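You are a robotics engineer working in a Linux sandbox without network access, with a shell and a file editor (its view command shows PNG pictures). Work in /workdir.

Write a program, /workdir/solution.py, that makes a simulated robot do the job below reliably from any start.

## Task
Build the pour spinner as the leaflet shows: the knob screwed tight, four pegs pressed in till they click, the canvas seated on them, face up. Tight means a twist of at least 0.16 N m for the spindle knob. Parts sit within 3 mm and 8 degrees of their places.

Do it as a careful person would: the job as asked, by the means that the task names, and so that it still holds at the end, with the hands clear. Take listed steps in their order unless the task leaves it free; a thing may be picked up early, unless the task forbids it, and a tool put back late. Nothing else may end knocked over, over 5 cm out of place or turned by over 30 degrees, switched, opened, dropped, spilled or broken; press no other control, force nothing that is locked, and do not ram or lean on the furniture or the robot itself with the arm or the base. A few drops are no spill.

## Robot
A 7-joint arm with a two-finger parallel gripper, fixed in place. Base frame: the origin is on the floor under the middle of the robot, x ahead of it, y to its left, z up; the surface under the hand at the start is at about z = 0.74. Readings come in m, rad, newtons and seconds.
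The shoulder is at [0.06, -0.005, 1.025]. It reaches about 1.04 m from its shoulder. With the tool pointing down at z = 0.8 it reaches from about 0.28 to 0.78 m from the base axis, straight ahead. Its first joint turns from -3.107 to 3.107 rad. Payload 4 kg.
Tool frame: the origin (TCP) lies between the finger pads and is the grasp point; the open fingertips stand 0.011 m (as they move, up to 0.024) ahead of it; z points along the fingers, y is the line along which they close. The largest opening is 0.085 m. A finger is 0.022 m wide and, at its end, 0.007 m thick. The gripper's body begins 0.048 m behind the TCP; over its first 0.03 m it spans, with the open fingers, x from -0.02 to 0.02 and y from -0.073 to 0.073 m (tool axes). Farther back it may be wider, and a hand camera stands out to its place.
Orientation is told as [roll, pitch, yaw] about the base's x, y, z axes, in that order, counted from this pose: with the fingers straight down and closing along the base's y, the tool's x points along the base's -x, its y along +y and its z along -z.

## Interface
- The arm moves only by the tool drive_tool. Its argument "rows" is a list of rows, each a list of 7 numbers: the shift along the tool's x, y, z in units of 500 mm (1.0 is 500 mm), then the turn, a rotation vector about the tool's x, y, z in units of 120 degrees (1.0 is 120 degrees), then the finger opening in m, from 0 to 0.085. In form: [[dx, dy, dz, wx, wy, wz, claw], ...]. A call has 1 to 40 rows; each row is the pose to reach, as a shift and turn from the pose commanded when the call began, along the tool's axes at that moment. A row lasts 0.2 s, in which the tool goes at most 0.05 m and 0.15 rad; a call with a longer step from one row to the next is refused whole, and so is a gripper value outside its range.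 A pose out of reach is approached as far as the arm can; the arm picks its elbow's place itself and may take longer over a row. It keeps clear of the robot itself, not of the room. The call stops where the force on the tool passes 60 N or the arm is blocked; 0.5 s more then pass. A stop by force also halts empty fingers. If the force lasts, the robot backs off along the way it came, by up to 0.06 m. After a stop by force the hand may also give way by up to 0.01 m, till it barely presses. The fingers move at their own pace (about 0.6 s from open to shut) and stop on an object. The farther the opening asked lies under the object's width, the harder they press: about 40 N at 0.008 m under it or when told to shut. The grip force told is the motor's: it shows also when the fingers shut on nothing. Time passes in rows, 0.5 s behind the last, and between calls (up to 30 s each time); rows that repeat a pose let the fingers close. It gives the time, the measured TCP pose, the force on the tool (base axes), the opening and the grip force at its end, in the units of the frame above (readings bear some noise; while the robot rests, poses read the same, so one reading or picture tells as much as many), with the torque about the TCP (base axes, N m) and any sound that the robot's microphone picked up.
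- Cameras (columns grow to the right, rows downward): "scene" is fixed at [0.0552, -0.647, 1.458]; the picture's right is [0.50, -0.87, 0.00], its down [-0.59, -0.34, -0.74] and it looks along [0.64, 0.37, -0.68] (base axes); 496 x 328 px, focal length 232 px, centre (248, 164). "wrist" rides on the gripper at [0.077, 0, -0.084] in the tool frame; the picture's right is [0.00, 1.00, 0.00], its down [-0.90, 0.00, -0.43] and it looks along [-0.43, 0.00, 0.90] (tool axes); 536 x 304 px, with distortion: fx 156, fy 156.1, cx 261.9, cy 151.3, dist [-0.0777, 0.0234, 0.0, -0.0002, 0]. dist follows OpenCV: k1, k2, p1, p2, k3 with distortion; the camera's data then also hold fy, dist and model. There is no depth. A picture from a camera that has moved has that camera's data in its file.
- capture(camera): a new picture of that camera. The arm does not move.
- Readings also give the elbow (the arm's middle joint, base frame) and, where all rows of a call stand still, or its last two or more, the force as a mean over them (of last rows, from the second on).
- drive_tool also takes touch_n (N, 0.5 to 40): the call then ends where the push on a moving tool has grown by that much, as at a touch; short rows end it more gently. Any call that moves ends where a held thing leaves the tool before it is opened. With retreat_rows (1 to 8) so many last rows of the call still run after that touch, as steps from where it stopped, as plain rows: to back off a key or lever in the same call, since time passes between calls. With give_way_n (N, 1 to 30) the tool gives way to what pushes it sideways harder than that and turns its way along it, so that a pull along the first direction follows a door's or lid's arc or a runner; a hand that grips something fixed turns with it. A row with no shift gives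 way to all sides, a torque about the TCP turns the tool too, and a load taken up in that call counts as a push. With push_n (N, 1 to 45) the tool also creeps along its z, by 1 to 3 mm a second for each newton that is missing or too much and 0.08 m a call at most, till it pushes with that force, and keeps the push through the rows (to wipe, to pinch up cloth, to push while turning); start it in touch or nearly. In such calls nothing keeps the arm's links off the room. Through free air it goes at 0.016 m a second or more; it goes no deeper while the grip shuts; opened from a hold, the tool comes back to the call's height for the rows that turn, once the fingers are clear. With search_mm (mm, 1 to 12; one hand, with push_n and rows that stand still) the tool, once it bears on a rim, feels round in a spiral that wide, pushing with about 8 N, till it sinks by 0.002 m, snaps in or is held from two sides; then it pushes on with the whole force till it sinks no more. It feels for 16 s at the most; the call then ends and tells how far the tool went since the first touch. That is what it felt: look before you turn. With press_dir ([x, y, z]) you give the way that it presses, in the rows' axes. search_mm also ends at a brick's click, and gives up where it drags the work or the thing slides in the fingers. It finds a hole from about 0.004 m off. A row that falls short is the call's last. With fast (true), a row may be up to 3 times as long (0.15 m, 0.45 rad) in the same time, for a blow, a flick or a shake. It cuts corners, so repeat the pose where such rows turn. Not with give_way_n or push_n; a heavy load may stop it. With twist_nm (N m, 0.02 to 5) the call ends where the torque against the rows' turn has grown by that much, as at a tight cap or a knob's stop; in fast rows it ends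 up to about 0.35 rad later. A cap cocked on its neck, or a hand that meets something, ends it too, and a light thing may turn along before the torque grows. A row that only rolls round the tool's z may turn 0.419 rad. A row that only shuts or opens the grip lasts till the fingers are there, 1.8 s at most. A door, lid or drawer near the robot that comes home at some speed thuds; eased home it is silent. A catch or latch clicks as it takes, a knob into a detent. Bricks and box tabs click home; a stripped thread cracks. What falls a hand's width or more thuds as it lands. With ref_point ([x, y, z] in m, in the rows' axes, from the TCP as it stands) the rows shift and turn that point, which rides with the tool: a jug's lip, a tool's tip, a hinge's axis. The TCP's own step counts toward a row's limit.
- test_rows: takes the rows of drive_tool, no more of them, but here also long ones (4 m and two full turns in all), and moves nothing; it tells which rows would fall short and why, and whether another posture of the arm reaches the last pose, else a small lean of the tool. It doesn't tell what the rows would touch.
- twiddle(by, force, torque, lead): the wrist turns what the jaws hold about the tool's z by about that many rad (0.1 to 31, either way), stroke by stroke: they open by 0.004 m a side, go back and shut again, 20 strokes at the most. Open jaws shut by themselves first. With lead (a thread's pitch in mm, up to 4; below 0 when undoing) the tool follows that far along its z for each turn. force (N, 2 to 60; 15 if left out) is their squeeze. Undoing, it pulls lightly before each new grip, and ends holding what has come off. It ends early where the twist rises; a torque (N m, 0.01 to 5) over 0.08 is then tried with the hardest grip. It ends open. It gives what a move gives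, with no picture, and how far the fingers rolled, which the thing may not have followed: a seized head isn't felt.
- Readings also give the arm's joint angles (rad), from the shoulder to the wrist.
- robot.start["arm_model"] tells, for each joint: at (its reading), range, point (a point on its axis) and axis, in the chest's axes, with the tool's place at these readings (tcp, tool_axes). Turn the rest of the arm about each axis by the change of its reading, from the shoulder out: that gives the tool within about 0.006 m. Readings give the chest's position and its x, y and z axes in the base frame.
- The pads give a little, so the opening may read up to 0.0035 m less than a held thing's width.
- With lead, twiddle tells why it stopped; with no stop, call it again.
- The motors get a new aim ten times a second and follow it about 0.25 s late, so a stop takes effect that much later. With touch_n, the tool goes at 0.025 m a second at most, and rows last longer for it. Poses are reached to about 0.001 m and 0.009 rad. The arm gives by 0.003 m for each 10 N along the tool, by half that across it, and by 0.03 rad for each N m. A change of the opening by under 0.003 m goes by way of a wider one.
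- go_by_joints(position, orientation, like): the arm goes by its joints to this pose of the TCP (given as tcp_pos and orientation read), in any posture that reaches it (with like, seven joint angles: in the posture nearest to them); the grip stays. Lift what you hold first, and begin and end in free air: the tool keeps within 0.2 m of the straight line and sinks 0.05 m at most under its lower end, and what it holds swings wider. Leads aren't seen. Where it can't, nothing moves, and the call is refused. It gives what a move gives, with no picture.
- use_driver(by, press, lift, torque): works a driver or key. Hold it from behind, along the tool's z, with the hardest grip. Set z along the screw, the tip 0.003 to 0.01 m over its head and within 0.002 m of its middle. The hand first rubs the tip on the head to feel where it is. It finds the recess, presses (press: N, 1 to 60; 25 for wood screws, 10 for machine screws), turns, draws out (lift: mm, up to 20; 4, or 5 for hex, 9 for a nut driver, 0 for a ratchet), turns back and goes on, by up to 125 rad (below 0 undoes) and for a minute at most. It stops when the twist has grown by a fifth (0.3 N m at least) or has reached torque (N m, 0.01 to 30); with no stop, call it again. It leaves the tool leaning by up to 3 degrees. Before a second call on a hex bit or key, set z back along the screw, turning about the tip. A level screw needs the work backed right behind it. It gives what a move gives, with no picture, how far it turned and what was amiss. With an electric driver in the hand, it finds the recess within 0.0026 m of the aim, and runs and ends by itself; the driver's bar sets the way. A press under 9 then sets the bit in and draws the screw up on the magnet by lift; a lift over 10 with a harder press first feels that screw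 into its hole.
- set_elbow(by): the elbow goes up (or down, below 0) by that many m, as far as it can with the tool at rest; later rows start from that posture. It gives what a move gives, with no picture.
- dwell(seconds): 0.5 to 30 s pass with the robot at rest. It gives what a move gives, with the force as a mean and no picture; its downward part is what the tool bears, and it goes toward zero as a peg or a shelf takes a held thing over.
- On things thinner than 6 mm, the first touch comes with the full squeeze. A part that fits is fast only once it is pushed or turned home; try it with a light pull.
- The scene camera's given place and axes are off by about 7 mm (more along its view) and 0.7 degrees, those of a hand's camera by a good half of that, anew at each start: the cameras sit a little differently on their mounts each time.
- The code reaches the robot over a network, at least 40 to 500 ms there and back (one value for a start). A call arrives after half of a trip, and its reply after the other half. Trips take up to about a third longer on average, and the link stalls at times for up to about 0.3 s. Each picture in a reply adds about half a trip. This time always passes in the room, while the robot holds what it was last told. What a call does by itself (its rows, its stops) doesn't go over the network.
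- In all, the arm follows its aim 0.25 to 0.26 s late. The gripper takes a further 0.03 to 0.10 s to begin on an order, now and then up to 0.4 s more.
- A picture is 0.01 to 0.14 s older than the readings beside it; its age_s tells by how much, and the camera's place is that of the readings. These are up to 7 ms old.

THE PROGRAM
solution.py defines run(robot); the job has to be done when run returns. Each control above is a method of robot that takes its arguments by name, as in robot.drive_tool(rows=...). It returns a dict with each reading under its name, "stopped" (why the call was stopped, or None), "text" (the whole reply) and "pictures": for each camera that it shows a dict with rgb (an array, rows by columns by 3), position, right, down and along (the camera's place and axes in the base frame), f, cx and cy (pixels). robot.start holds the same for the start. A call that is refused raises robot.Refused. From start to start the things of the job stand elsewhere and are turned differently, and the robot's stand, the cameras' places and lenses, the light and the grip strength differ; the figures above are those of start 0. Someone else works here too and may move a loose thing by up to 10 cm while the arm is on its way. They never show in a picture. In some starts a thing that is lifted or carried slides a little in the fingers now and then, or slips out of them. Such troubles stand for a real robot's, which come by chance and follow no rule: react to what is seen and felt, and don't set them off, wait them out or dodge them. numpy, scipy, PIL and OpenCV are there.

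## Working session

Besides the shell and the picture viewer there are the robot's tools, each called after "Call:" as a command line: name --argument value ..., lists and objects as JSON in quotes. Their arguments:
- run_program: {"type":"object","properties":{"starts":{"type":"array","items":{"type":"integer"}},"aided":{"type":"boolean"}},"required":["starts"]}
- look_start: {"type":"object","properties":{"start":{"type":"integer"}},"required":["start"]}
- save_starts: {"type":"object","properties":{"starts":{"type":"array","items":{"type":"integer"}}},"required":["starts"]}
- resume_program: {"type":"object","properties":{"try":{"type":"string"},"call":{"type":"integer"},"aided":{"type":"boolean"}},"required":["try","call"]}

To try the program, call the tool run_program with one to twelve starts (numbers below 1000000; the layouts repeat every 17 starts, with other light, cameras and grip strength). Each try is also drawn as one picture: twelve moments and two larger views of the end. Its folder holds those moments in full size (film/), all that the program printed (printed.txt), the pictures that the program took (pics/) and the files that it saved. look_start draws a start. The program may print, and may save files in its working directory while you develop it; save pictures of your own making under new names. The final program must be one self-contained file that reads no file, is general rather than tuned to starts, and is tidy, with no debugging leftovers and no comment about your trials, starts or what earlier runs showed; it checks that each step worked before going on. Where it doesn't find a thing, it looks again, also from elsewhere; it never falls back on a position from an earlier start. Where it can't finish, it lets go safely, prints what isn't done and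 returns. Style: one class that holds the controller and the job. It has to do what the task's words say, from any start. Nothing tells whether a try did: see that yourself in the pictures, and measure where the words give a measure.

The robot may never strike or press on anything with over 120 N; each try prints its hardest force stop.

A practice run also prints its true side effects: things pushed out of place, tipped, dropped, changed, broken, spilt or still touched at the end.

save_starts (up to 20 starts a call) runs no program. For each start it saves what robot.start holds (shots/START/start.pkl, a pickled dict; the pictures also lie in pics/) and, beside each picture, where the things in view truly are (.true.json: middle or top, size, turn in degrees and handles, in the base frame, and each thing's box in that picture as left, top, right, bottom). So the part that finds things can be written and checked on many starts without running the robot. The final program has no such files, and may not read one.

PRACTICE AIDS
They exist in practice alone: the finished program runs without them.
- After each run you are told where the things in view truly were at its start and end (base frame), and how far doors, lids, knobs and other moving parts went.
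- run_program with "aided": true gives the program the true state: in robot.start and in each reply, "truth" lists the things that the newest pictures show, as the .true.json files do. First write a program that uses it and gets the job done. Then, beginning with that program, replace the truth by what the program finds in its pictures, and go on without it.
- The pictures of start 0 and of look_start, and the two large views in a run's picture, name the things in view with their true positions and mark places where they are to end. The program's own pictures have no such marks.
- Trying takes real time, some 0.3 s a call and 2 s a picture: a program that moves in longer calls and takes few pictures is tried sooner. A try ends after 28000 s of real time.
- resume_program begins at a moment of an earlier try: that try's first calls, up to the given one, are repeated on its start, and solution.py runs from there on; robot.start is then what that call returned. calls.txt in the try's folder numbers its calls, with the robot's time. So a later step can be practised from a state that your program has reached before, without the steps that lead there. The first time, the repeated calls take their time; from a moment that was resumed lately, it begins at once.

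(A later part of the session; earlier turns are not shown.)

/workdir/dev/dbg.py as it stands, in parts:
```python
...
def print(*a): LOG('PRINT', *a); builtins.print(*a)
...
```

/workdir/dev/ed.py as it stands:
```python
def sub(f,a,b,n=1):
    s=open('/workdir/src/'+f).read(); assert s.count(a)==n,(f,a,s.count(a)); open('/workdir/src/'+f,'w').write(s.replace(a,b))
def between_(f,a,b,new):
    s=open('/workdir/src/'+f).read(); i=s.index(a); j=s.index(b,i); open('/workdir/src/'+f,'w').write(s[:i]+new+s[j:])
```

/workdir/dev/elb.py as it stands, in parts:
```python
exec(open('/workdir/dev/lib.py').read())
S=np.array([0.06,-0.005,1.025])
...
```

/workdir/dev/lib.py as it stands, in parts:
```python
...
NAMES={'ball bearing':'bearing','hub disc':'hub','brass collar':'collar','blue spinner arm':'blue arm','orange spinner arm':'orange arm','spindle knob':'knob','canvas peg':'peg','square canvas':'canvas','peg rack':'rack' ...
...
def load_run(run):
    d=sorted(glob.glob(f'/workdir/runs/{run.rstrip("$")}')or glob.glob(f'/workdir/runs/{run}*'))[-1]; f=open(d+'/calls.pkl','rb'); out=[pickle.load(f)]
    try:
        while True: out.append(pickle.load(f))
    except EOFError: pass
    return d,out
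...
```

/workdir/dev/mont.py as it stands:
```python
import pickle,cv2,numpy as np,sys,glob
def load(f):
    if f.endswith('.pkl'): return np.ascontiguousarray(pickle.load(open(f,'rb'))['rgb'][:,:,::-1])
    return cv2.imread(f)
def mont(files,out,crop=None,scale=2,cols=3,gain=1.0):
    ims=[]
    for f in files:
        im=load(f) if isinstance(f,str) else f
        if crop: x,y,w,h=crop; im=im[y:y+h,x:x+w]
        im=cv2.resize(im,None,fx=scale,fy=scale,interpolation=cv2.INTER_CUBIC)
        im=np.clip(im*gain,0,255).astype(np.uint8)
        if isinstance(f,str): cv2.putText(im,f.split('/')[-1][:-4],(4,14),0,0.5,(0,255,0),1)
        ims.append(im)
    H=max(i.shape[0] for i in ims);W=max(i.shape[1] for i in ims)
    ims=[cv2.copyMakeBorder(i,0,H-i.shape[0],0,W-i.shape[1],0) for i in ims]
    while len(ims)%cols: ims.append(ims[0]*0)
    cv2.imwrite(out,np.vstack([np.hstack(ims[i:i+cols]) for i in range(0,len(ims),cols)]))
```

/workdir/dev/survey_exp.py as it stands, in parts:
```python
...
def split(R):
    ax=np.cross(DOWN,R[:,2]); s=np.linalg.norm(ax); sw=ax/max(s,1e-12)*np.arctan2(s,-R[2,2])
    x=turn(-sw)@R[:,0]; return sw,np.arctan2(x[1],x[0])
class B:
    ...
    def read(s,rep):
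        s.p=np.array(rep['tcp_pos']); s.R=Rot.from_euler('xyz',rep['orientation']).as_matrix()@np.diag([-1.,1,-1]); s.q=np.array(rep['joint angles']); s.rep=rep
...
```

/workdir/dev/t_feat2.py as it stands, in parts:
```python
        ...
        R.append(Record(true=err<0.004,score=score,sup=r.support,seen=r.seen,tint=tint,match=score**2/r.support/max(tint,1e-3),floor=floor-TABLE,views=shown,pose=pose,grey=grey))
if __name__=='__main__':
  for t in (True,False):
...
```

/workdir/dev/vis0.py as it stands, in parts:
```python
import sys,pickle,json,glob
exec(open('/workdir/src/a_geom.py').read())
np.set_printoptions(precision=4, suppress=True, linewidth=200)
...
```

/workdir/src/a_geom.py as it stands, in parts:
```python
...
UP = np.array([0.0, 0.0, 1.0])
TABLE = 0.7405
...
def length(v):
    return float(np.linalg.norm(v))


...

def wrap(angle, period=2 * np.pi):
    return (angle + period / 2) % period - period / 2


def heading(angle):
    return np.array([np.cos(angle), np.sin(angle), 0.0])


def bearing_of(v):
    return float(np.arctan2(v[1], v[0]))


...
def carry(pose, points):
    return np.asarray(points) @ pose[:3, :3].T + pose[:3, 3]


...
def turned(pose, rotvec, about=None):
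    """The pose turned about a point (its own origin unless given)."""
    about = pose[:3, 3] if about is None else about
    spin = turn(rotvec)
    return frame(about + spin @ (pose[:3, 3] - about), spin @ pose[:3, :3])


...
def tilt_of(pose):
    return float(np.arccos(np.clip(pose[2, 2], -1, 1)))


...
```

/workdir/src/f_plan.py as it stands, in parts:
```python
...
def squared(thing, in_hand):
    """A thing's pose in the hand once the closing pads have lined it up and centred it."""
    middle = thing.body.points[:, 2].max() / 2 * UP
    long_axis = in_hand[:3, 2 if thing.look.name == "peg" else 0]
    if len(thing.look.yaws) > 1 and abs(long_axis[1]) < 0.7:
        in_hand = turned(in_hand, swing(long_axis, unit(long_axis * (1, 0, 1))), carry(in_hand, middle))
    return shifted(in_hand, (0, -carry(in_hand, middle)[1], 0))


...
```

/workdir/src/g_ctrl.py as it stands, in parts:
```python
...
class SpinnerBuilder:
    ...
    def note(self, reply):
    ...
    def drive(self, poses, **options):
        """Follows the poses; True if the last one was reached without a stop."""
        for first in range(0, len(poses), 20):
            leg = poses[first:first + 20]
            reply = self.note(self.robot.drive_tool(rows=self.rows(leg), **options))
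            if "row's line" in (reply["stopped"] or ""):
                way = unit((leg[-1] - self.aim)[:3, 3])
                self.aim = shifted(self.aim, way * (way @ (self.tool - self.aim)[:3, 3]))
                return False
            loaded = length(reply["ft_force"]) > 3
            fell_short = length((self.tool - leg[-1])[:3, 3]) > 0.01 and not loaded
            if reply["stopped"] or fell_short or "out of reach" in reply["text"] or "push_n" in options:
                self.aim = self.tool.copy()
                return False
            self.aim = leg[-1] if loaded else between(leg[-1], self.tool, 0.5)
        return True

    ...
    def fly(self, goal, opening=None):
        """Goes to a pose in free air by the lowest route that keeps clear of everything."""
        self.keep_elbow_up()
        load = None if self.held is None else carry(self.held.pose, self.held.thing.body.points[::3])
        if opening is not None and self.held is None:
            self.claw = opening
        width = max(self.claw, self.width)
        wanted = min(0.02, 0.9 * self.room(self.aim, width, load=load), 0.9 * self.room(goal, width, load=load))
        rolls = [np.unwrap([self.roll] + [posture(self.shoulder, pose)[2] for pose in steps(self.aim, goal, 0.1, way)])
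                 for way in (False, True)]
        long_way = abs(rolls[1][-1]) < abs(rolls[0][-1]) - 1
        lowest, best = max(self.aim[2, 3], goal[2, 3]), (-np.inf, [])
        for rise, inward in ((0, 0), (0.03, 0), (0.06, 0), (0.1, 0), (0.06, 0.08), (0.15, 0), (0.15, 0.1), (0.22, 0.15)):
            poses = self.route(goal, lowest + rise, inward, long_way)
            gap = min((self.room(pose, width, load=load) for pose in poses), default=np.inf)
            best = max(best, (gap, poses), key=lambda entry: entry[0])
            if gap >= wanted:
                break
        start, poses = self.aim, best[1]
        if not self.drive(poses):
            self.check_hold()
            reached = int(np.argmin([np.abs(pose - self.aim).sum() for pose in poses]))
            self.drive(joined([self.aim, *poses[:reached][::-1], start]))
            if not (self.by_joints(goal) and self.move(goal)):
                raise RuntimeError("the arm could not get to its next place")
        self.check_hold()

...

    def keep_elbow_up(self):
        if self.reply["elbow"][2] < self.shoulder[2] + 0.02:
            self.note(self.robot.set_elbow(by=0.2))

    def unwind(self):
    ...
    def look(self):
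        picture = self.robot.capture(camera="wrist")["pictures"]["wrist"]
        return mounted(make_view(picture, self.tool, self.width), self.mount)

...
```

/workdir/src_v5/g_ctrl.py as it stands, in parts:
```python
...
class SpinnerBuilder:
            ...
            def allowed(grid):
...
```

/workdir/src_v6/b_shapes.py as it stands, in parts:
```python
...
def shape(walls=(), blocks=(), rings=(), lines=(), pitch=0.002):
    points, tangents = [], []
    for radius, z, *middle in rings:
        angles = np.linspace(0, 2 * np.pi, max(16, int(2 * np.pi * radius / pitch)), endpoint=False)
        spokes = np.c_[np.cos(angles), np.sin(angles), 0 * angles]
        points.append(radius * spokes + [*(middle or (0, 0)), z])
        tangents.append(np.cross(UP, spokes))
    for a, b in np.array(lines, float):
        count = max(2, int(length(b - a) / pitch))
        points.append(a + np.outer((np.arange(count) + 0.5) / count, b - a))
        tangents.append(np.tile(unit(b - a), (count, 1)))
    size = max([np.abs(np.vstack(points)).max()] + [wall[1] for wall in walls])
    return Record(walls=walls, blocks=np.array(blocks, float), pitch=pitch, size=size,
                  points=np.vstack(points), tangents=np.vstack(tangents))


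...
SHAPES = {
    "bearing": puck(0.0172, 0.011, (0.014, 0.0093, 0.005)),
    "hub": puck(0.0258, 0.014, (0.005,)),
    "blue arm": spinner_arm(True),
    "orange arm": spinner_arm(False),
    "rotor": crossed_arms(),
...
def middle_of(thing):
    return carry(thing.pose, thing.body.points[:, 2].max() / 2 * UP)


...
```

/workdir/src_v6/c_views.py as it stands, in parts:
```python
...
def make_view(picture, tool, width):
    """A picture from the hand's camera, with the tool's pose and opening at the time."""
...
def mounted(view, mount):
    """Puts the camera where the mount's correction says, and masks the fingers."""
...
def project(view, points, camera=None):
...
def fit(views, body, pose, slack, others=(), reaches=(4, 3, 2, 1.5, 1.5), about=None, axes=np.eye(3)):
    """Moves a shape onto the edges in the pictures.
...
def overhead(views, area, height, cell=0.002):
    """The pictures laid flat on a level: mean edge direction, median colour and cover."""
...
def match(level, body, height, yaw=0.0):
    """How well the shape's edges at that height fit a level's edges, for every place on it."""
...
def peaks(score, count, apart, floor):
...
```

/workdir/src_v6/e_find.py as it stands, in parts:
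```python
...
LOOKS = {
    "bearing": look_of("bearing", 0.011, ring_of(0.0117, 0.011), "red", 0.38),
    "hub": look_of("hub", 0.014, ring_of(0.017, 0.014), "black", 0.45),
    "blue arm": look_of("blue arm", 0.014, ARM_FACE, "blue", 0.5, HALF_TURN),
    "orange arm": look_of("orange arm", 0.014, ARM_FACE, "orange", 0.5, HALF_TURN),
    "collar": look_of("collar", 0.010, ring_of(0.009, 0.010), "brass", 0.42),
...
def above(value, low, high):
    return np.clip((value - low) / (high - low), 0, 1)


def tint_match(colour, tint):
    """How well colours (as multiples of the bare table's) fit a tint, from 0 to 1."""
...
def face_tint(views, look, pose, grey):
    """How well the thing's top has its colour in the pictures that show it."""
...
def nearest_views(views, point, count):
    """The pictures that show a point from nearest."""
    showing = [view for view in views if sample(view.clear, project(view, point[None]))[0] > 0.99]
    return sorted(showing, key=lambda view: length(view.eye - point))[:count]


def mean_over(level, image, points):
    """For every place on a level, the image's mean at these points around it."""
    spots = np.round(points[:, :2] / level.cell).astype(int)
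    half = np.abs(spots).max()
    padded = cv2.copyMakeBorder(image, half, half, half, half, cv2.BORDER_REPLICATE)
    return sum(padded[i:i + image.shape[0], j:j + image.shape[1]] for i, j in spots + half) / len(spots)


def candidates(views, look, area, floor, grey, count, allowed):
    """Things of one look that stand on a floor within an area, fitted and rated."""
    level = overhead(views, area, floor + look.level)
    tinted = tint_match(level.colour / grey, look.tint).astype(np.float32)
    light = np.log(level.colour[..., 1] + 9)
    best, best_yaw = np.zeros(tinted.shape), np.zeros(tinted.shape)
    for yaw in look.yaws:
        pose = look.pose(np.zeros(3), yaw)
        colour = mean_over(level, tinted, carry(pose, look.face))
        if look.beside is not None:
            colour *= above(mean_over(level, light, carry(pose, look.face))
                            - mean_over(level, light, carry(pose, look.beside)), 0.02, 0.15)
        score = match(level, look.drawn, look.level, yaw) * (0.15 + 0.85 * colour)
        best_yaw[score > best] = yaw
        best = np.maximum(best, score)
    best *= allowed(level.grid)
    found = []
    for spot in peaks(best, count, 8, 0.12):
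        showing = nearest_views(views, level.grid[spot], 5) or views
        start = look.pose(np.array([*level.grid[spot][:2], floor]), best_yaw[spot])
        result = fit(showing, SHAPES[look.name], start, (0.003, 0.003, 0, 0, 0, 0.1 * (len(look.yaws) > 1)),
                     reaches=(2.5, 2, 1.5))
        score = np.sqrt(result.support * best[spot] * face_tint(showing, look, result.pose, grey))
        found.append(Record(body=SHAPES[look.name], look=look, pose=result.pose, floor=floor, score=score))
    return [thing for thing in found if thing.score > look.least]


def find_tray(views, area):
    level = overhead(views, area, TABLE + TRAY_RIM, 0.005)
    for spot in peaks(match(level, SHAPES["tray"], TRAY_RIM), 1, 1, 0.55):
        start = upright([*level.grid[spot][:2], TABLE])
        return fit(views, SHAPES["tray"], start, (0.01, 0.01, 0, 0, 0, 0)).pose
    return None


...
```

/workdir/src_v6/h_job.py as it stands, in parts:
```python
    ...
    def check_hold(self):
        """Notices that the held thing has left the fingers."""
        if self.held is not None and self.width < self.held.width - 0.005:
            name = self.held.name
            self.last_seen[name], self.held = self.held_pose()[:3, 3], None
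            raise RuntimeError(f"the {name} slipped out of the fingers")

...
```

```bash
cd /workdir; python3 - <<'E'
exec(open('/workdir/dev/ed.py').read())
sub('g_ctrl.py','''        self.keep_elbow_up()
        load = None''','''        load = None''')
sub('g_ctrl.py','''        long_way = abs(rolls[1][-1]) < abs(rolls[0][-1]) - 1
''','''        near_level = max(tilt_of(-self.aim), tilt_of(-goal)) > 0.9
        long_way = abs(rolls[1][-1]) < abs(rolls[0][-1]) - 1 and abs(self.reply["joint angles"][4]) < np.pi / 2
''')
sub('g_ctrl.py','''        if not self.drive(poses):
            self.check_hold()
''','''        if not all(self.drive_elbow_up(leg) for leg in portions(poses, 4 if near_level else 20)):
            self.check_hold()
''')
sub('g_ctrl.py','''    def keep_elbow_up(self):
        if self.reply["elbow"][2] < self.shoulder[2] + 0.02:
            self.note(self.robot.set_elbow(by=0.2))
''','''    def drive_elbow_up(self, poses):
        """Follows the poses, then raises the elbow, which swings down when the wrist is nearly straight."""
        reached = self.drive(poses)
        if self.reply["elbow"][2] < self.shoulder[2] + 0.05:
            self.note(self.robot.set_elbow(by=0.2))
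        return reached
''')
sub('g_ctrl.py','''        for first in range(0, len(poses), 20):
            leg = poses[first:first + 20]
''','''        for leg in portions(poses, 20):
''')
sub('a_geom.py','''def wrap(angle''','''def portions(items, size):
    return [items[first:first + size] for first in range(0, len(items), size)]


def wrap(angle''')
E
cat > dev/mkdata.py <<'E'
exec(open('/workdir/dev/lib.py').read())
import re
out=pickle.load(open('dev/drops.pkl','rb')) if os.path.exists('dev/drops.pkl') else []
for d in sorted(glob.glob(f'runs/{sys.argv[1]}*')):
    log=open(d+'/log.txt').read(); _,calls=load_run(d[5:]); out=[o for o in out if o['run']!=d]
    for name,at,v in re.findall(r'DROP (.*?) \[(.*?)\] v (\d+)',log):
        S=[pickle.load(open(f'{d}/v{int(v)+k:03d}.pkl','rb')) for k in range(3)]
        T=[t for st in S for t in st['truth'] if NAMES.get(t['name'])==name]
        if not T: continue
        pics=[{k:x for k,x in calls[st['call']][2]['pictures']['wrist'].items()} for st in S]
        out.append(dict(run=d,name=name,at=np.array(at.split(),float)+S[0]['things']['tray'][:3,3],pics=pics,states=S,true=T[-1]))
pickle.dump(out,open('dev/drops.pkl','wb')); print(len(out))
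E
python3 dev/mkdata.py 031; cat >> dev/lib.py <<'E'
def drops(): return pickle.load(open('/workdir/dev/drops.pkl','rb'))
def views_of(o): return [mounted(make_view(p,st['tool'],st['width']),st['mount']) for p,st in zip(o['pics'],o['states'])]
def crop(view,c,px,size=200):
    u=project(view,np.array(c)[None])[0]
    im=cv2.getRectSubPix(view.rgb[:,:,::-1].astype(np.uint8),(px,px),tuple(u.tolist()))
    return cv2.resize((255*(im/255.)**0.7).astype(np.uint8),(size,size),interpolation=cv2.INTER_CUBIC)
E
python3 - <<'E'
exec(open('/workdir/dev/lib.py').read())
ims=[]
for o in drops():
    if o['name']=='knob':
        for v in views_of(o):
            im=crop(v,o['true']['centre'],50); cv2.putText(im,str(o['true']['tilt']),(4,16),0,0.6,(0,255,0),2); ims.append(im)
mont(ims,'v/a.png',scale=1,cols=6)
ims=[]
for o in drops():
    if o['name'].endswith('arm'):
        v=views_of(o)[0]
        im=crop(v,o['true']['centre'],150,300); cv2.putText(im,o['name'][0]+str(o['true']['tilt']),(4,16),0,0.6,(0,255,0),2); ims.append(im)
mont(ims,'v/b.png',scale=1,cols=5); print(drops()[0]['true'])
E
```

```text
51
{'name': 'hub disc', 'centre': [0.66, -0.154, 0.747], 'size': [0.052, 0.049, 0.014], 'yaw': 58.0, 'tilt': 180, 'foot_top_z': [0.74, 0.754]}
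```

View /workdir/v/a.png

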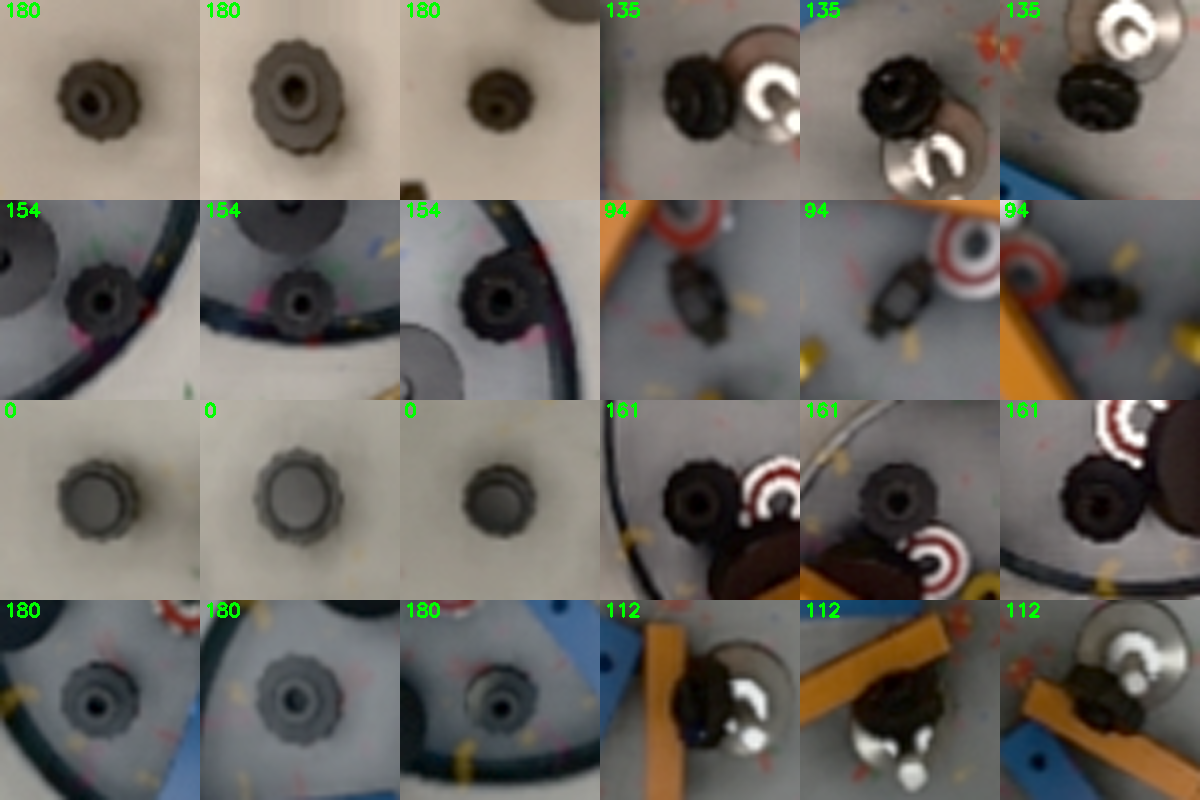

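View /workdir/v/b.png

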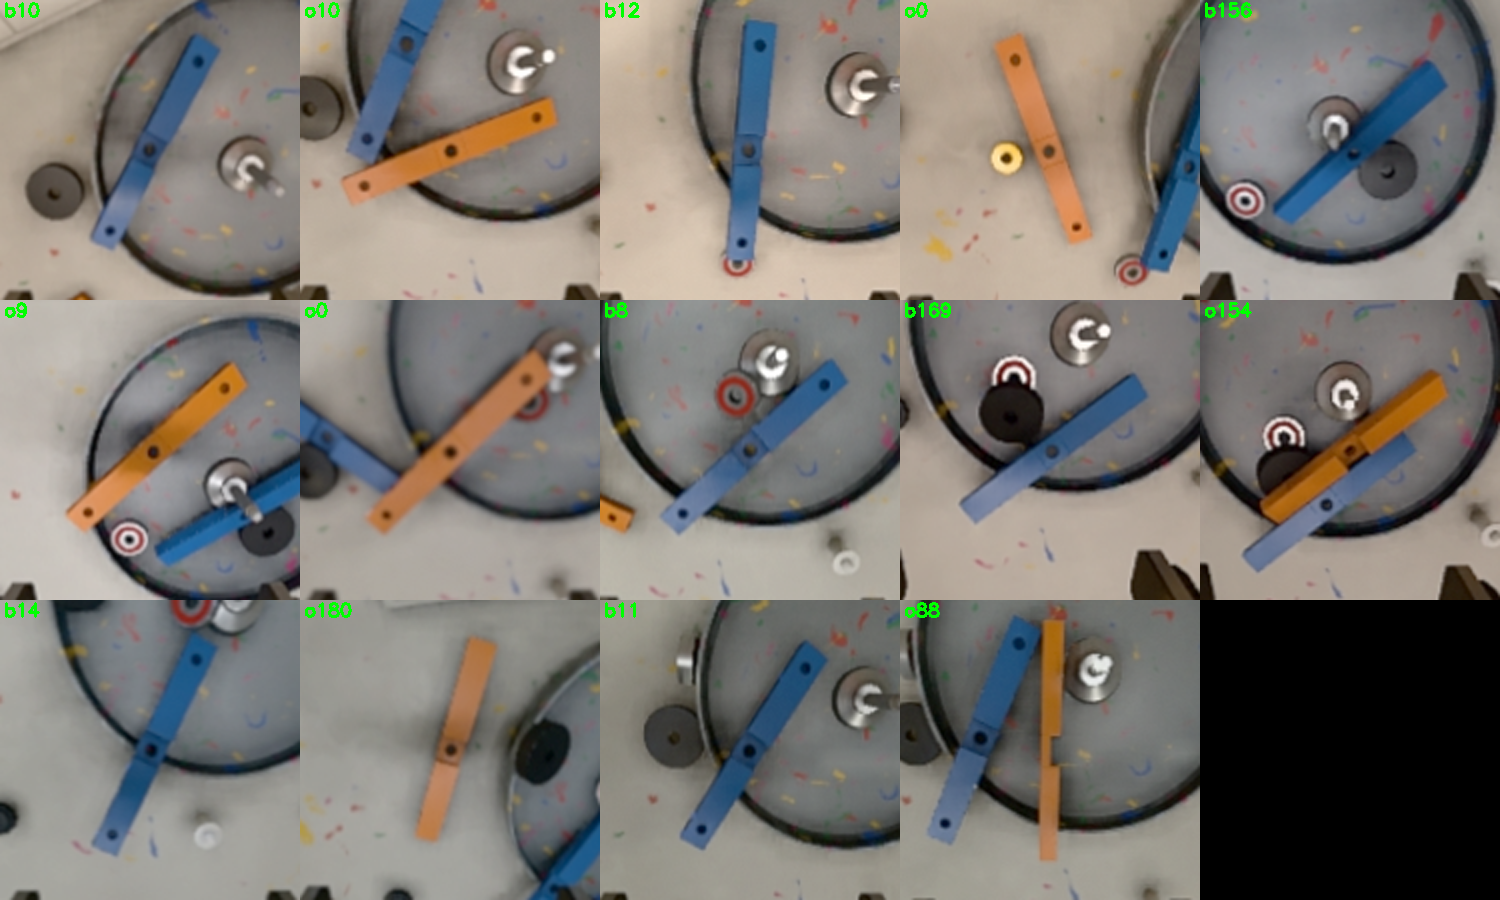

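```bash
cd /workdir; cat > dev/t_seed.py <<'E'
exec(open('/workdir/dev/lib.py').read())
for o in drops():
    vs=views_of(o); st=o['states'][-1]; look=LOOKS[o['name']]; c=np.array(o['true']['centre']); x,y=o['at'][:2]
    area=(x-.22,x+.22,y-.22,y+.22); res=[]
    for h in (0.012,0.024,0.036,0.05):
        level=overhead(vs,area,TABLE+h)
        tinted=tint_match(level.colour/st['grey'],look.tint).astype(np.float32)
        best=np.zeros(tinted.shape)
        for yaw in look.yaws:
            pose=look.pose(np.zeros(3),yaw); colour=mean_over(level,tinted,carry(pose,look.face))
            best=np.maximum(best,match(level,look.drawn,look.level,yaw)*(0.15+0.85*colour))
        res+=[(best[s],length(level.grid[s][:2]-c[:2]),h) for s in peaks(best,6,8,0.03)]
    res.sort(reverse=True)
    k=next((i for i,r in enumerate(res) if r[1]<(0.02 if look.yaws[-1] else 0.009)),None)
    print(o['run'][-7:],o['name'],o['true']['tilt'],'z %.0f'%((c[2]-TABLE)*1e3),'moved %.0f'%(1e3*length(c[:2]-o['at'][:2])),'rank',k,k is not None and np.round(res[k],3),'top %.2f'%res[0][0])
E
python3 dev/t_seed.py | sort -k2,2
```

```text
_start1 bearing 180 z 4 moved 47 rank 0 [0.895 0.002 0.012] top 0.90
_start4 bearing 90 z 16 moved 16 rank None False top 0.13
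start10 bearing 0 z 14 moved 1 rank 0 [0.914 0.002 0.024] top 0.91
start11 bearing 160 z 20 moved 23 rank 0 [0.8   0.003 0.024] top 0.80
start13 bearing 27 z 22 moved 2 rank 0 [0.75  0.002 0.024] top 0.75
start14 bearing 180 z 14 moved 37 rank 0 [0.892 0.001 0.024] top 0.89
start16 bearing 27 z 21 moved 1 rank 0 [0.812 0.001 0.024] top 0.81
_start0 blue arm 10 z 29 moved 3 rank 0 [0.602 0.001 0.036] top 0.60
_start1 blue arm 12 z 31 moved 9 rank 0 [0.625 0.002 0.036] top 0.62
_start4 blue arm 11 z 32 moved 4 rank 0 [0.645 0.003 0.036] top 0.65
start10 blue arm 156 z 25 moved 15 rank 0 [0.582 0.003 0.024] top 0.58
start13 blue arm 8 z 29 moved 7 rank 0 [0.689 0.002 0.036] top 0.69
start14 blue arm 169 z 31 moved 44 rank 0 [0.577 0.003 0.036] top 0.58
start16 blue arm 14 z 37 moved 3 rank 0 [0.66  0.003 0.036] top 0.66
_start0 canvas 0 z 39 moved 8 rank 0 [0.809 0.001 0.05 ] top 0.81
_start1 canvas 0 z 47 moved 10 rank 0 [0.695 0.003 0.05 ] top 0.70
_start4 canvas 0 z 47 moved 15 rank 0 [0.688 0.002 0.05 ] top 0.69
start10 canvas 0 z 47 moved 3 rank 0 [0.669 0.002 0.05 ] top 0.67
start11 canvas 0 z 47 moved 25 rank 0 [0.725 0.003 0.05 ] top 0.73
start13 canvas 0 z 47 moved 10 rank 0 [0.602 0.001 0.05 ] top 0.60
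start14 canvas 18 z 38 moved 11 rank 0 [0.48  0.004 0.05 ] top 0.48
start16 canvas 11 z 31 moved 48 rank 0 [0.68  0.002 0.036] top 0.68
_start0 collar 46 z 22 moved 7 rank 0 [0.426 0.002 0.024] top 0.43
_start4 collar 180 z 18 moved 32 rank 0 [0.918 0.002 0.024] top 0.92
start10 collar 146 z 20 moved 40 rank 0 [0.731 0.001 0.036] top 0.73
start11 collar 90 z 21 moved 89 rank 0 [0.384 0.003 0.024] top 0.38
start13 collar 180 z 14 moved 26 rank 0 [0.923 0.001 0.024] top 0.92
start14 collar 39 z 21 moved 1 rank 0 [0.756 0.001 0.024] top 0.76
start16 collar 147 z 20 moved 31 rank 0 [0.793 0.002 0.024] top 0.79
_start0 hub 180 z 6 moved 42 rank 0 [0.804 0.002 0.024] top 0.80
_start1 hub 0 z 6 moved 165 rank 0 [0.859 0.003 0.012] top 0.86
start10 hub 180 z 16 moved 45 rank 0 [0.747 0.003 0.036] top 0.75
start11 hub 163 z 13 moved 83 rank 0 [0.809 0.002 0.012] top 0.81
start13 hub 159 z 15 moved 50 rank 0 [0.817 0.001 0.012] top 0.82
start14 hub 160 z 24 moved 59 rank 0 [0.769 0.003 0.024] top 0.77
start16 hub 35 z 29 moved 9 rank 0 [0.654 0.003 0.024] top 0.65
_start0 knob 180 z 8 moved 130 rank 0 [0.89  0.007 0.024] top 0.89
_start1 knob 135 z 25 moved 5 rank 0 [0.884 0.002 0.024] top 0.88
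_start4 knob 112 z 50 moved 11 rank 5 [0.372 0.004 0.05 ] top 0.44
start10 knob 154 z 21 moved 95 rank 0 [0.702 0.001 0.024] top 0.70
start11 knob 94 z 26 moved 66 rank 1 [0.479 0.004 0.012] top 0.48
start13 knob 0 z 8 moved 68 rank 0 [0.927 0.002 0.012] top 0.93
start14 knob 161 z 21 moved 33 rank 0 [0.78  0.001 0.024] top 0.78
start16 knob 180 z 18 moved 66 rank 0 [0.838 0.002 0.024] top 0.84
_start0 orange arm 10 z 30 moved 8 rank 0 [0.767 0.002 0.036] top 0.77
_start1 orange arm 0 z 6 moved 2 rank 0 [0.866 0.001 0.012] top 0.87
_start4 orange arm 88 z 33 moved 5 rank 0 [0.444 0.005 0.036] top 0.44
start10 orange arm 9 z 28 moved 5 rank 0 [0.799 0.002 0.036] top 0.80
start11 orange arm 0 z 38 moved 1 rank 0 [0.84  0.001 0.05 ] top 0.84
start14 orange arm 154 z 28 moved 31 rank 0 [0.68  0.    0.036] top 0.68
start16 orange arm 180 z 6 moved 10 rank 0 [0.698 0.001 0.012] top 0.70
```

```bash
cd /workdir; python3 - <<'E'
exec(open('/workdir/dev/ed.py').read())
between_('e_find.py','def candidates(','def find_tray(','''def likely_places(views, look, area, floor, grey, count, allowed):
    """The (score, pose) places within an area at which edges and colour suggest a thing lying on a floor."""
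    level = overhead(views, area, floor + look.level)
    tinted = tint_match(level.colour / grey, look.tint).astype(np.float32)
    light = np.log(level.colour[..., 1] + 9)
    best, best_yaw = np.zeros(tinted.shape), np.zeros(tinted.shape)
    for yaw in look.yaws:
        pose = look.pose(np.zeros(3), yaw)
        colour = mean_over(level, tinted, carry(pose, look.face))
        if look.beside is not None:
            colour *= above(mean_over(level, light, carry(pose, look.face))
                            - mean_over(level, light, carry(pose, look.beside)), 0.02, 0.15)
        score = match(level, look.drawn, look.level, yaw) * (0.15 + 0.85 * colour)
        best_yaw[score > best] = yaw
        best = np.maximum(best, score)
    best *= allowed(level.grid)
    return [(best[spot], look.pose(np.array([*level.grid[spot][:2], floor]), best_yaw[spot]))
            for spot in peaks(best, count, 8, 0.12)]


def candidates(views, look, area, floor, grey, count, allowed):
    """Things of one look that lie flat on a floor within an area, fitted and rated."""
    body, found = SHAPES[look.name], []
    for likely, start in likely_places(views, look, area, floor, grey, count, allowed):
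        showing = nearest_views(views, carry(start, body.middle), 5) or views
        result = fit(showing, body, start, (0.003, 0.003, 0, 0, 0, 0.1 * (len(look.yaws) > 1)), reaches=(2.5, 2, 1.5))
        score = np.sqrt(result.support * likely * face_tint(showing, look, result.pose, grey))
        found.append(Record(body=body, look=look, pose=result.pose, floor=floor, score=score))
    return [thing for thing in found if thing.score > look.least]


''')
sub('b_shapes.py','''    size = max([np.abs(np.vstack(points)).max()] + [wall[1] for wall in walls])
    return Record(walls=walls, blocks=np.array(blocks, float), pitch=pitch, size=size,
                  points=np.vstack(points), tangents=np.vstack(tangents))
''','''    points = np.vstack(points)
    size = max([np.abs(points).max()] + [wall[1] for wall in walls])
    return Record(walls=walls, blocks=np.array(blocks, float), pitch=pitch, size=size, points=points,
                  tangents=np.vstack(tangents), middle=points[:, 2].max() / 2 * UP)
''')
sub('b_shapes.py','thing.body.points[:, 2].max() / 2 * UP)','thing.body.middle)')
sub('f_plan.py','middle = thing.body.points[:, 2].max() / 2 * UP','middle = thing.body.middle')
E
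cat > dev/t_tumble.py <<'E'
exec(open('/workdir/dev/lib.py').read())
def overturned(body,pose): return turned(pose,np.pi*pose[:3,0],carry(pose,body.middle))
def any_tint(views,look,pose,grey):
    body=SHAPES[look.name]; flat=look.face*(1,1,0); T=[]
    for view in views:
        t=[face_tint([view],Record(**{**vars(look),'face':flat+k*body.middle}),pose,grey) for k in (0,1,2)]
        if max(t)>0: T.append(max(t))
    return np.mean(T) if T else 0
def tumbled(views,look,start,grey,others):
    body=SHAPES[look.name]; middle=carry(start,body.middle); yaw=bearing_of(start[:3,0])
    views=nearest_views(views,middle,4) or views
    starts=[start]+[turned(start,tilt*heading(yaw+k*np.pi/4),middle) for tilt in (0.2,0.45,0.9,np.pi/2) for k in range(8)]
    a=0.003/body.size*1.5
    free=lambda p,re: fit(views,body,p,(0.003,0.003,0.006,a,a,a),others,re,body.middle)
    rough=sorted((free(p,(5,3,2)) for p in starts),key=lambda r:-r.support)[:4]
    return max((free(r.pose,(3,2,1.5,1.5)) for r in rough),key=lambda r:r.support),views
if __name__=='__main__':
  for o in drops()[int(sys.argv[1])::2]:
    t0=time.time(); vs=views_of(o); st=o['states'][-1]; look=LOOKS[o['name']]; c=np.array(o['true']['centre'])+0.0005*UP; x,y=o['at'][:2]; body=SHAPES[look.name]
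    area=(x-.22,x+.22,y-.22,y+.22)
    seeds=sorted((s for h in (0.012,0.026,0.04,0.055,0.075) for s in likely_places(vs,look,area,TABLE+h-look.level,st['grey'],3,lambda g:1)),key=lambda s:-s[0])
    use=[]
    for s,p in seeds:
        if all(length((p-q)[:3,3])>0.02 for _,q in use) and len(use)<4: use.append((s,p))
    out=[]
    for s,p in use:
        r,sh=tumbled(vs,look,p,st['grey'],[(SHAPES['tray'],st['things']['tray'])])
        out.append((r.support,any_tint(sh,look,r.pose,st['grey']),s,1e3*length(carry(r.pose,body.middle)-c),np.degrees(tilt_of(r.pose)),r.seen))
    out.sort(key=lambda e:-e[0]*e[1]); tt=o['true']['tilt']
    print(o['run'][-7:],o['name'].replace(' ','_'),min(tt,180-tt),' | '.join('s%.2f t%.2f l%.2f e%.0f a%.0f n%.0f'%e for e in out[:3]),'%.0fs'%(time.time()-t0),flush=True)
E
(python3 dev/t_tumble.py 0 > /tmp/o0 & python3 dev/t_tumble.py 1 > /tmp/o1; wait); cat /tmp/o0 /tmp/o1 | sort -k2,2
```

```text
_start1 bearing 0 s0.90 t1.00 l0.34 e2 a7 n575 | s0.89 t1.00 l0.90 e2 a13 n558 | s0.43 t0.24 l0.23 e221 a7 n319 9s
_start4 bearing 90  0s
start10 bearing 0 s0.92 t1.00 l0.90 e3 a6 n520 | s0.92 t1.00 l0.30 e3 a7 n519 | s0.46 t0.35 l0.16 e192 a83 n130 12s
start11 bearing 20 s0.53 t1.00 l0.80 e8 a22 n541 | s0.51 t1.00 l0.55 e5 a24 n592 | s0.41 t0.73 l0.29 e25 a15 n654 11s
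start13 bearing 27 s0.71 t0.98 l0.43 e2 a25 n446 | s0.71 t0.98 l0.77 e2 a25 n439 | s0.39 t0.81 l0.16 e25 a7 n602 10s
start14 bearing 0 s0.91 t1.00 l0.26 e1 a3 n594 | s0.91 t1.00 l0.90 e1 a11 n585 | s0.58 t0.42 l0.26 e105 a32 n624 11s
start16 bearing 27 s0.74 t1.00 l0.80 e2 a26 n591 | s0.73 t1.00 l0.36 e2 a26 n599 | s0.49 t0.86 l0.15 e24 a36 n639 10s
_start0 blue_arm 10 s0.87 t0.94 l0.46 e1 a10 n1313 | s0.87 t0.94 l0.60 e0 a10 n1313 | s0.54 t0.95 l0.42 e23 a10 n1323 22s
_start1 blue_arm 12 s0.85 t0.99 l0.63 e1 a12 n1344 | s0.85 t0.99 l0.47 e1 a11 n1302 | s0.54 t0.97 l0.51 e23 a11 n1330 23s
_start4 blue_arm 11 s0.86 t1.00 l0.66 e2 a12 n1224 | s0.86 t1.00 l0.46 e2 a12 n1223 | s0.52 t1.00 l0.44 e19 a12 n1227 18s
start10 blue_arm 24 s0.70 t1.00 l0.59 e2 a23 n1153 | s0.60 t1.00 l0.42 e12 a23 n1174 | s0.57 t1.00 l0.44 e18 a23 n1179 22s
start13 blue_arm 8 s0.83 t0.99 l0.67 e1 a8 n1314 | s0.83 t0.99 l0.49 e1 a8 n1313 | s0.50 t0.97 l0.42 e24 a9 n1300 26s
start14 blue_arm 11 s0.70 t0.95 l0.57 e1 a10 n1273 | s0.70 t0.95 l0.46 e1 a9 n1273 | s0.53 t0.98 l0.40 e22 a19 n1271 18s
start16 blue_arm 14 s0.81 t1.00 l0.64 e1 a13 n1329 | s0.81 t1.00 l0.49 e1 a13 n1330 | s0.54 t1.00 l0.45 e24 a12 n1263 17s
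_start0 canvas 0 s0.93 t1.00 l0.66 e1 a0 n888 | s0.46 t1.00 l0.32 e26 a1 n890 | s0.43 t1.00 l0.28 e24 a0 n889 15s
_start1 canvas 0 s0.78 t1.00 l0.91 e0 a1 n1374 | s0.57 t1.00 l0.36 e17 a17 n1129 | s0.32 t1.00 l0.41 e24 a1 n1147 16s
_start4 canvas 0 s0.88 t1.00 l0.83 e1 a0 n972 | s0.55 t1.00 l0.40 e12 a6 n973 | s0.45 t1.00 l0.29 e25 a22 n1048 14s
start10 canvas 0 s0.90 t1.00 l0.82 e1 a0 n890 | s0.90 t1.00 l0.41 e1 a0 n890 | s0.47 t1.00 l0.30 e18 a11 n1128 15s
start11 canvas 0 s0.75 t1.00 l0.85 e1 a0 n1216 | s0.42 t1.00 l0.38 e14 a4 n1133 | s0.33 t1.00 l0.43 e20 a2 n1219 16s
start13 canvas 0 s0.81 t1.00 l0.83 e1 a0 n1058 | s0.36 t1.00 l0.40 e20 a1 n1059 | s0.35 t1.00 l0.37 e24 a0 n1138 20s
start14 canvas 18 s0.92 t1.00 l0.45 e1 a19 n915 | s0.91 t1.00 l0.32 e1 a19 n923 | s0.55 t1.00 l0.31 e20 a8 n1049 13s
start16 canvas 11 s0.94 t1.00 l0.69 e1 a11 n891 | s0.54 t1.00 l0.34 e14 a11 n895 | s0.43 t1.00 l0.36 e17 a11 n971 13s
_start0 collar 46 s0.54 t0.75 l0.41 e2 a14 n243 | s0.42 t0.84 l0.31 e163 a94 n98 | s0.54 t0.59 l0.34 e68 a20 n268 8s
_start4 collar 0 s0.89 t1.00 l0.54 e2 a3 n277 | s0.89 t1.00 l0.92 e2 a3 n277 | s0.49 t1.00 l0.35 e180 a125 n187 7s
start10 collar 34 s0.79 t1.00 l0.36 e2 a29 n282 | s0.79 t1.00 l0.74 e2 a28 n281 | s0.54 t0.98 l0.30 e229 a126 n90 6s
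start11 collar 90 s0.73 t1.00 l0.38 e2 a91 n172 | s0.62 t1.00 l0.36 e283 a50 n67 | s0.59 t1.00 l0.36 e259 a51 n70 5s
start13 collar 0 s0.89 t0.98 l0.91 e1 a9 n267 | s0.89 t0.98 l0.46 e2 a9 n269 | s0.65 t0.99 l0.37 e227 a46 n71 7s
start14 collar 39 s0.72 t1.00 l0.75 e2 a41 n245 | s0.63 t1.00 l0.31 e198 a51 n63 | s0.58 t1.00 l0.30 e12 a18 n291 5s
start16 collar 33 s0.75 t1.00 l0.78 e1 a29 n246 | s0.63 t1.00 l0.42 e1 a7 n236 | s0.54 t0.97 l0.31 e193 a56 n108 6s
_start0 hub 0 s0.86 t0.99 l0.47 e1 a7 n412 | s0.86 t0.99 l0.80 e1 a7 n413 | s0.64 t0.60 l0.30 e173 a10 n278 11s
_start1 hub 0 s0.91 t1.00 l0.86 e2 a1 n412 | s0.90 t1.00 l0.67 e1 a2 n413 | s0.58 t0.57 l0.39 e309 a3 n203 12s
start10 hub 0 s0.85 t0.97 l0.50 e4 a5 n408 | s0.85 t0.97 l0.74 e4 a5 n407 | s0.51 t0.91 l0.31 e231 a20 n305 13s
start11 hub 17 s0.77 t0.99 l0.81 e3 a20 n460 | s0.63 t0.99 l0.46 e5 a4 n470 | s0.40 t0.96 l0.35 e250 a85 n345 12s
start13 hub 21 s0.84 t1.00 l0.82 e2 a11 n455 | s0.84 t1.00 l0.64 e2 a11 n455 | s0.54 t0.92 l0.36 e287 a23 n167 10s
start14 hub 20 s0.85 t1.00 l0.74 e2 a20 n477 | s0.61 t1.00 l0.41 e3 a4 n487 | s0.55 t0.90 l0.37 e222 a9 n172 10s
start16 hub 35 s0.78 t0.86 l0.40 e1 a39 n485 | s0.78 t0.83 l0.65 e1 a39 n485 | s0.44 t1.00 l0.29 e143 a92 n320 9s
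_start0 knob 0 s0.78 t0.84 l0.86 e1 a30 n435 | s0.51 t0.80 l0.62 e32 a28 n475 | s0.31 t1.00 l0.44 e111 a22 n519 13s
_start1 knob 45 s0.68 t1.00 l0.89 e2 a23 n433 | s0.67 t1.00 l0.56 e2 a24 n444 | s0.54 t1.00 l0.52 e246 a123 n268 13s
_start4 knob 68 s0.56 t1.00 l0.36 e197 a105 n263 | s0.53 t1.00 l0.44 e225 a115 n222 | s0.59 t0.79 l0.37 e3 a113 n307 9s
start10 knob 26 s0.68 t1.00 l0.70 e2 a26 n398 | s0.46 t1.00 l0.52 e36 a25 n446 | s0.40 t0.99 l0.49 e53 a42 n344 12s
start11 knob 86 s0.54 t1.00 l0.48 e185 a106 n188 | s0.52 t1.00 l0.48 e1 a96 n300 | s0.46 t1.00 l0.48 e156 a101 n168 9s
start13 knob 0 s0.77 t1.00 l0.93 e6 a5 n431 | s0.76 t1.00 l0.76 e7 a7 n432 | s0.56 t1.00 l0.41 e224 a33 n134 11s
start14 knob 19 s0.69 t1.00 l0.56 e1 a16 n431 | s0.69 t1.00 l0.78 e1 a17 n432 | s0.56 t0.88 l0.41 e100 a52 n206 9s
start16 knob 0 s0.72 t1.00 l0.83 e2 a28 n409 | s0.71 t1.00 l0.60 e4 a28 n411 | s0.34 t0.90 l0.43 e52 a33 n426 10s
_start0 orange_arm 10 s0.89 t1.00 l0.74 e1 a11 n1342 | s0.89 t1.00 l0.65 e1 a11 n1342 | s0.64 t1.00 l0.54 e12 a11 n1348 19s
_start1 orange_arm 0 s0.87 t1.00 l0.87 e1 a0 n1286 | s0.86 t1.00 l0.49 e1 a0 n1287 | s0.59 t0.99 l0.51 e19 a1 n1314 18s
_start4 orange_arm 88 s0.75 t1.00 l0.35 e2 a97 n1138 | s0.73 t1.00 l0.45 e2 a94 n1148 | s0.71 t1.00 l0.40 e12 a97 n1143 15s
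start10 orange_arm 9 s0.88 t0.98 l0.77 e2 a9 n1321 | s0.88 t0.98 l0.58 e2 a9 n1321 | s0.60 t0.99 l0.53 e21 a8 n1324 18s
start11 orange_arm 0 s0.79 t1.00 l0.80 e1 a3 n1367 | s0.62 t1.00 l0.54 e19 a4 n1350 | s0.57 t1.00 l0.50 e19 a3 n1353 19s
start14 orange_arm 26 s0.76 t1.00 l0.67 e1 a26 n1299 | s0.76 t1.00 l0.59 e1 a26 n1299 | s0.69 t1.00 l0.54 e8 a26 n1290 15s
start16 orange_arm 0 s0.72 t1.00 l0.45 e1 a1 n1243 | s0.72 t1.00 l0.70 e1 a2 n1241 | s0.58 t0.95 l0.47 e18 a2 n1212 15s
```

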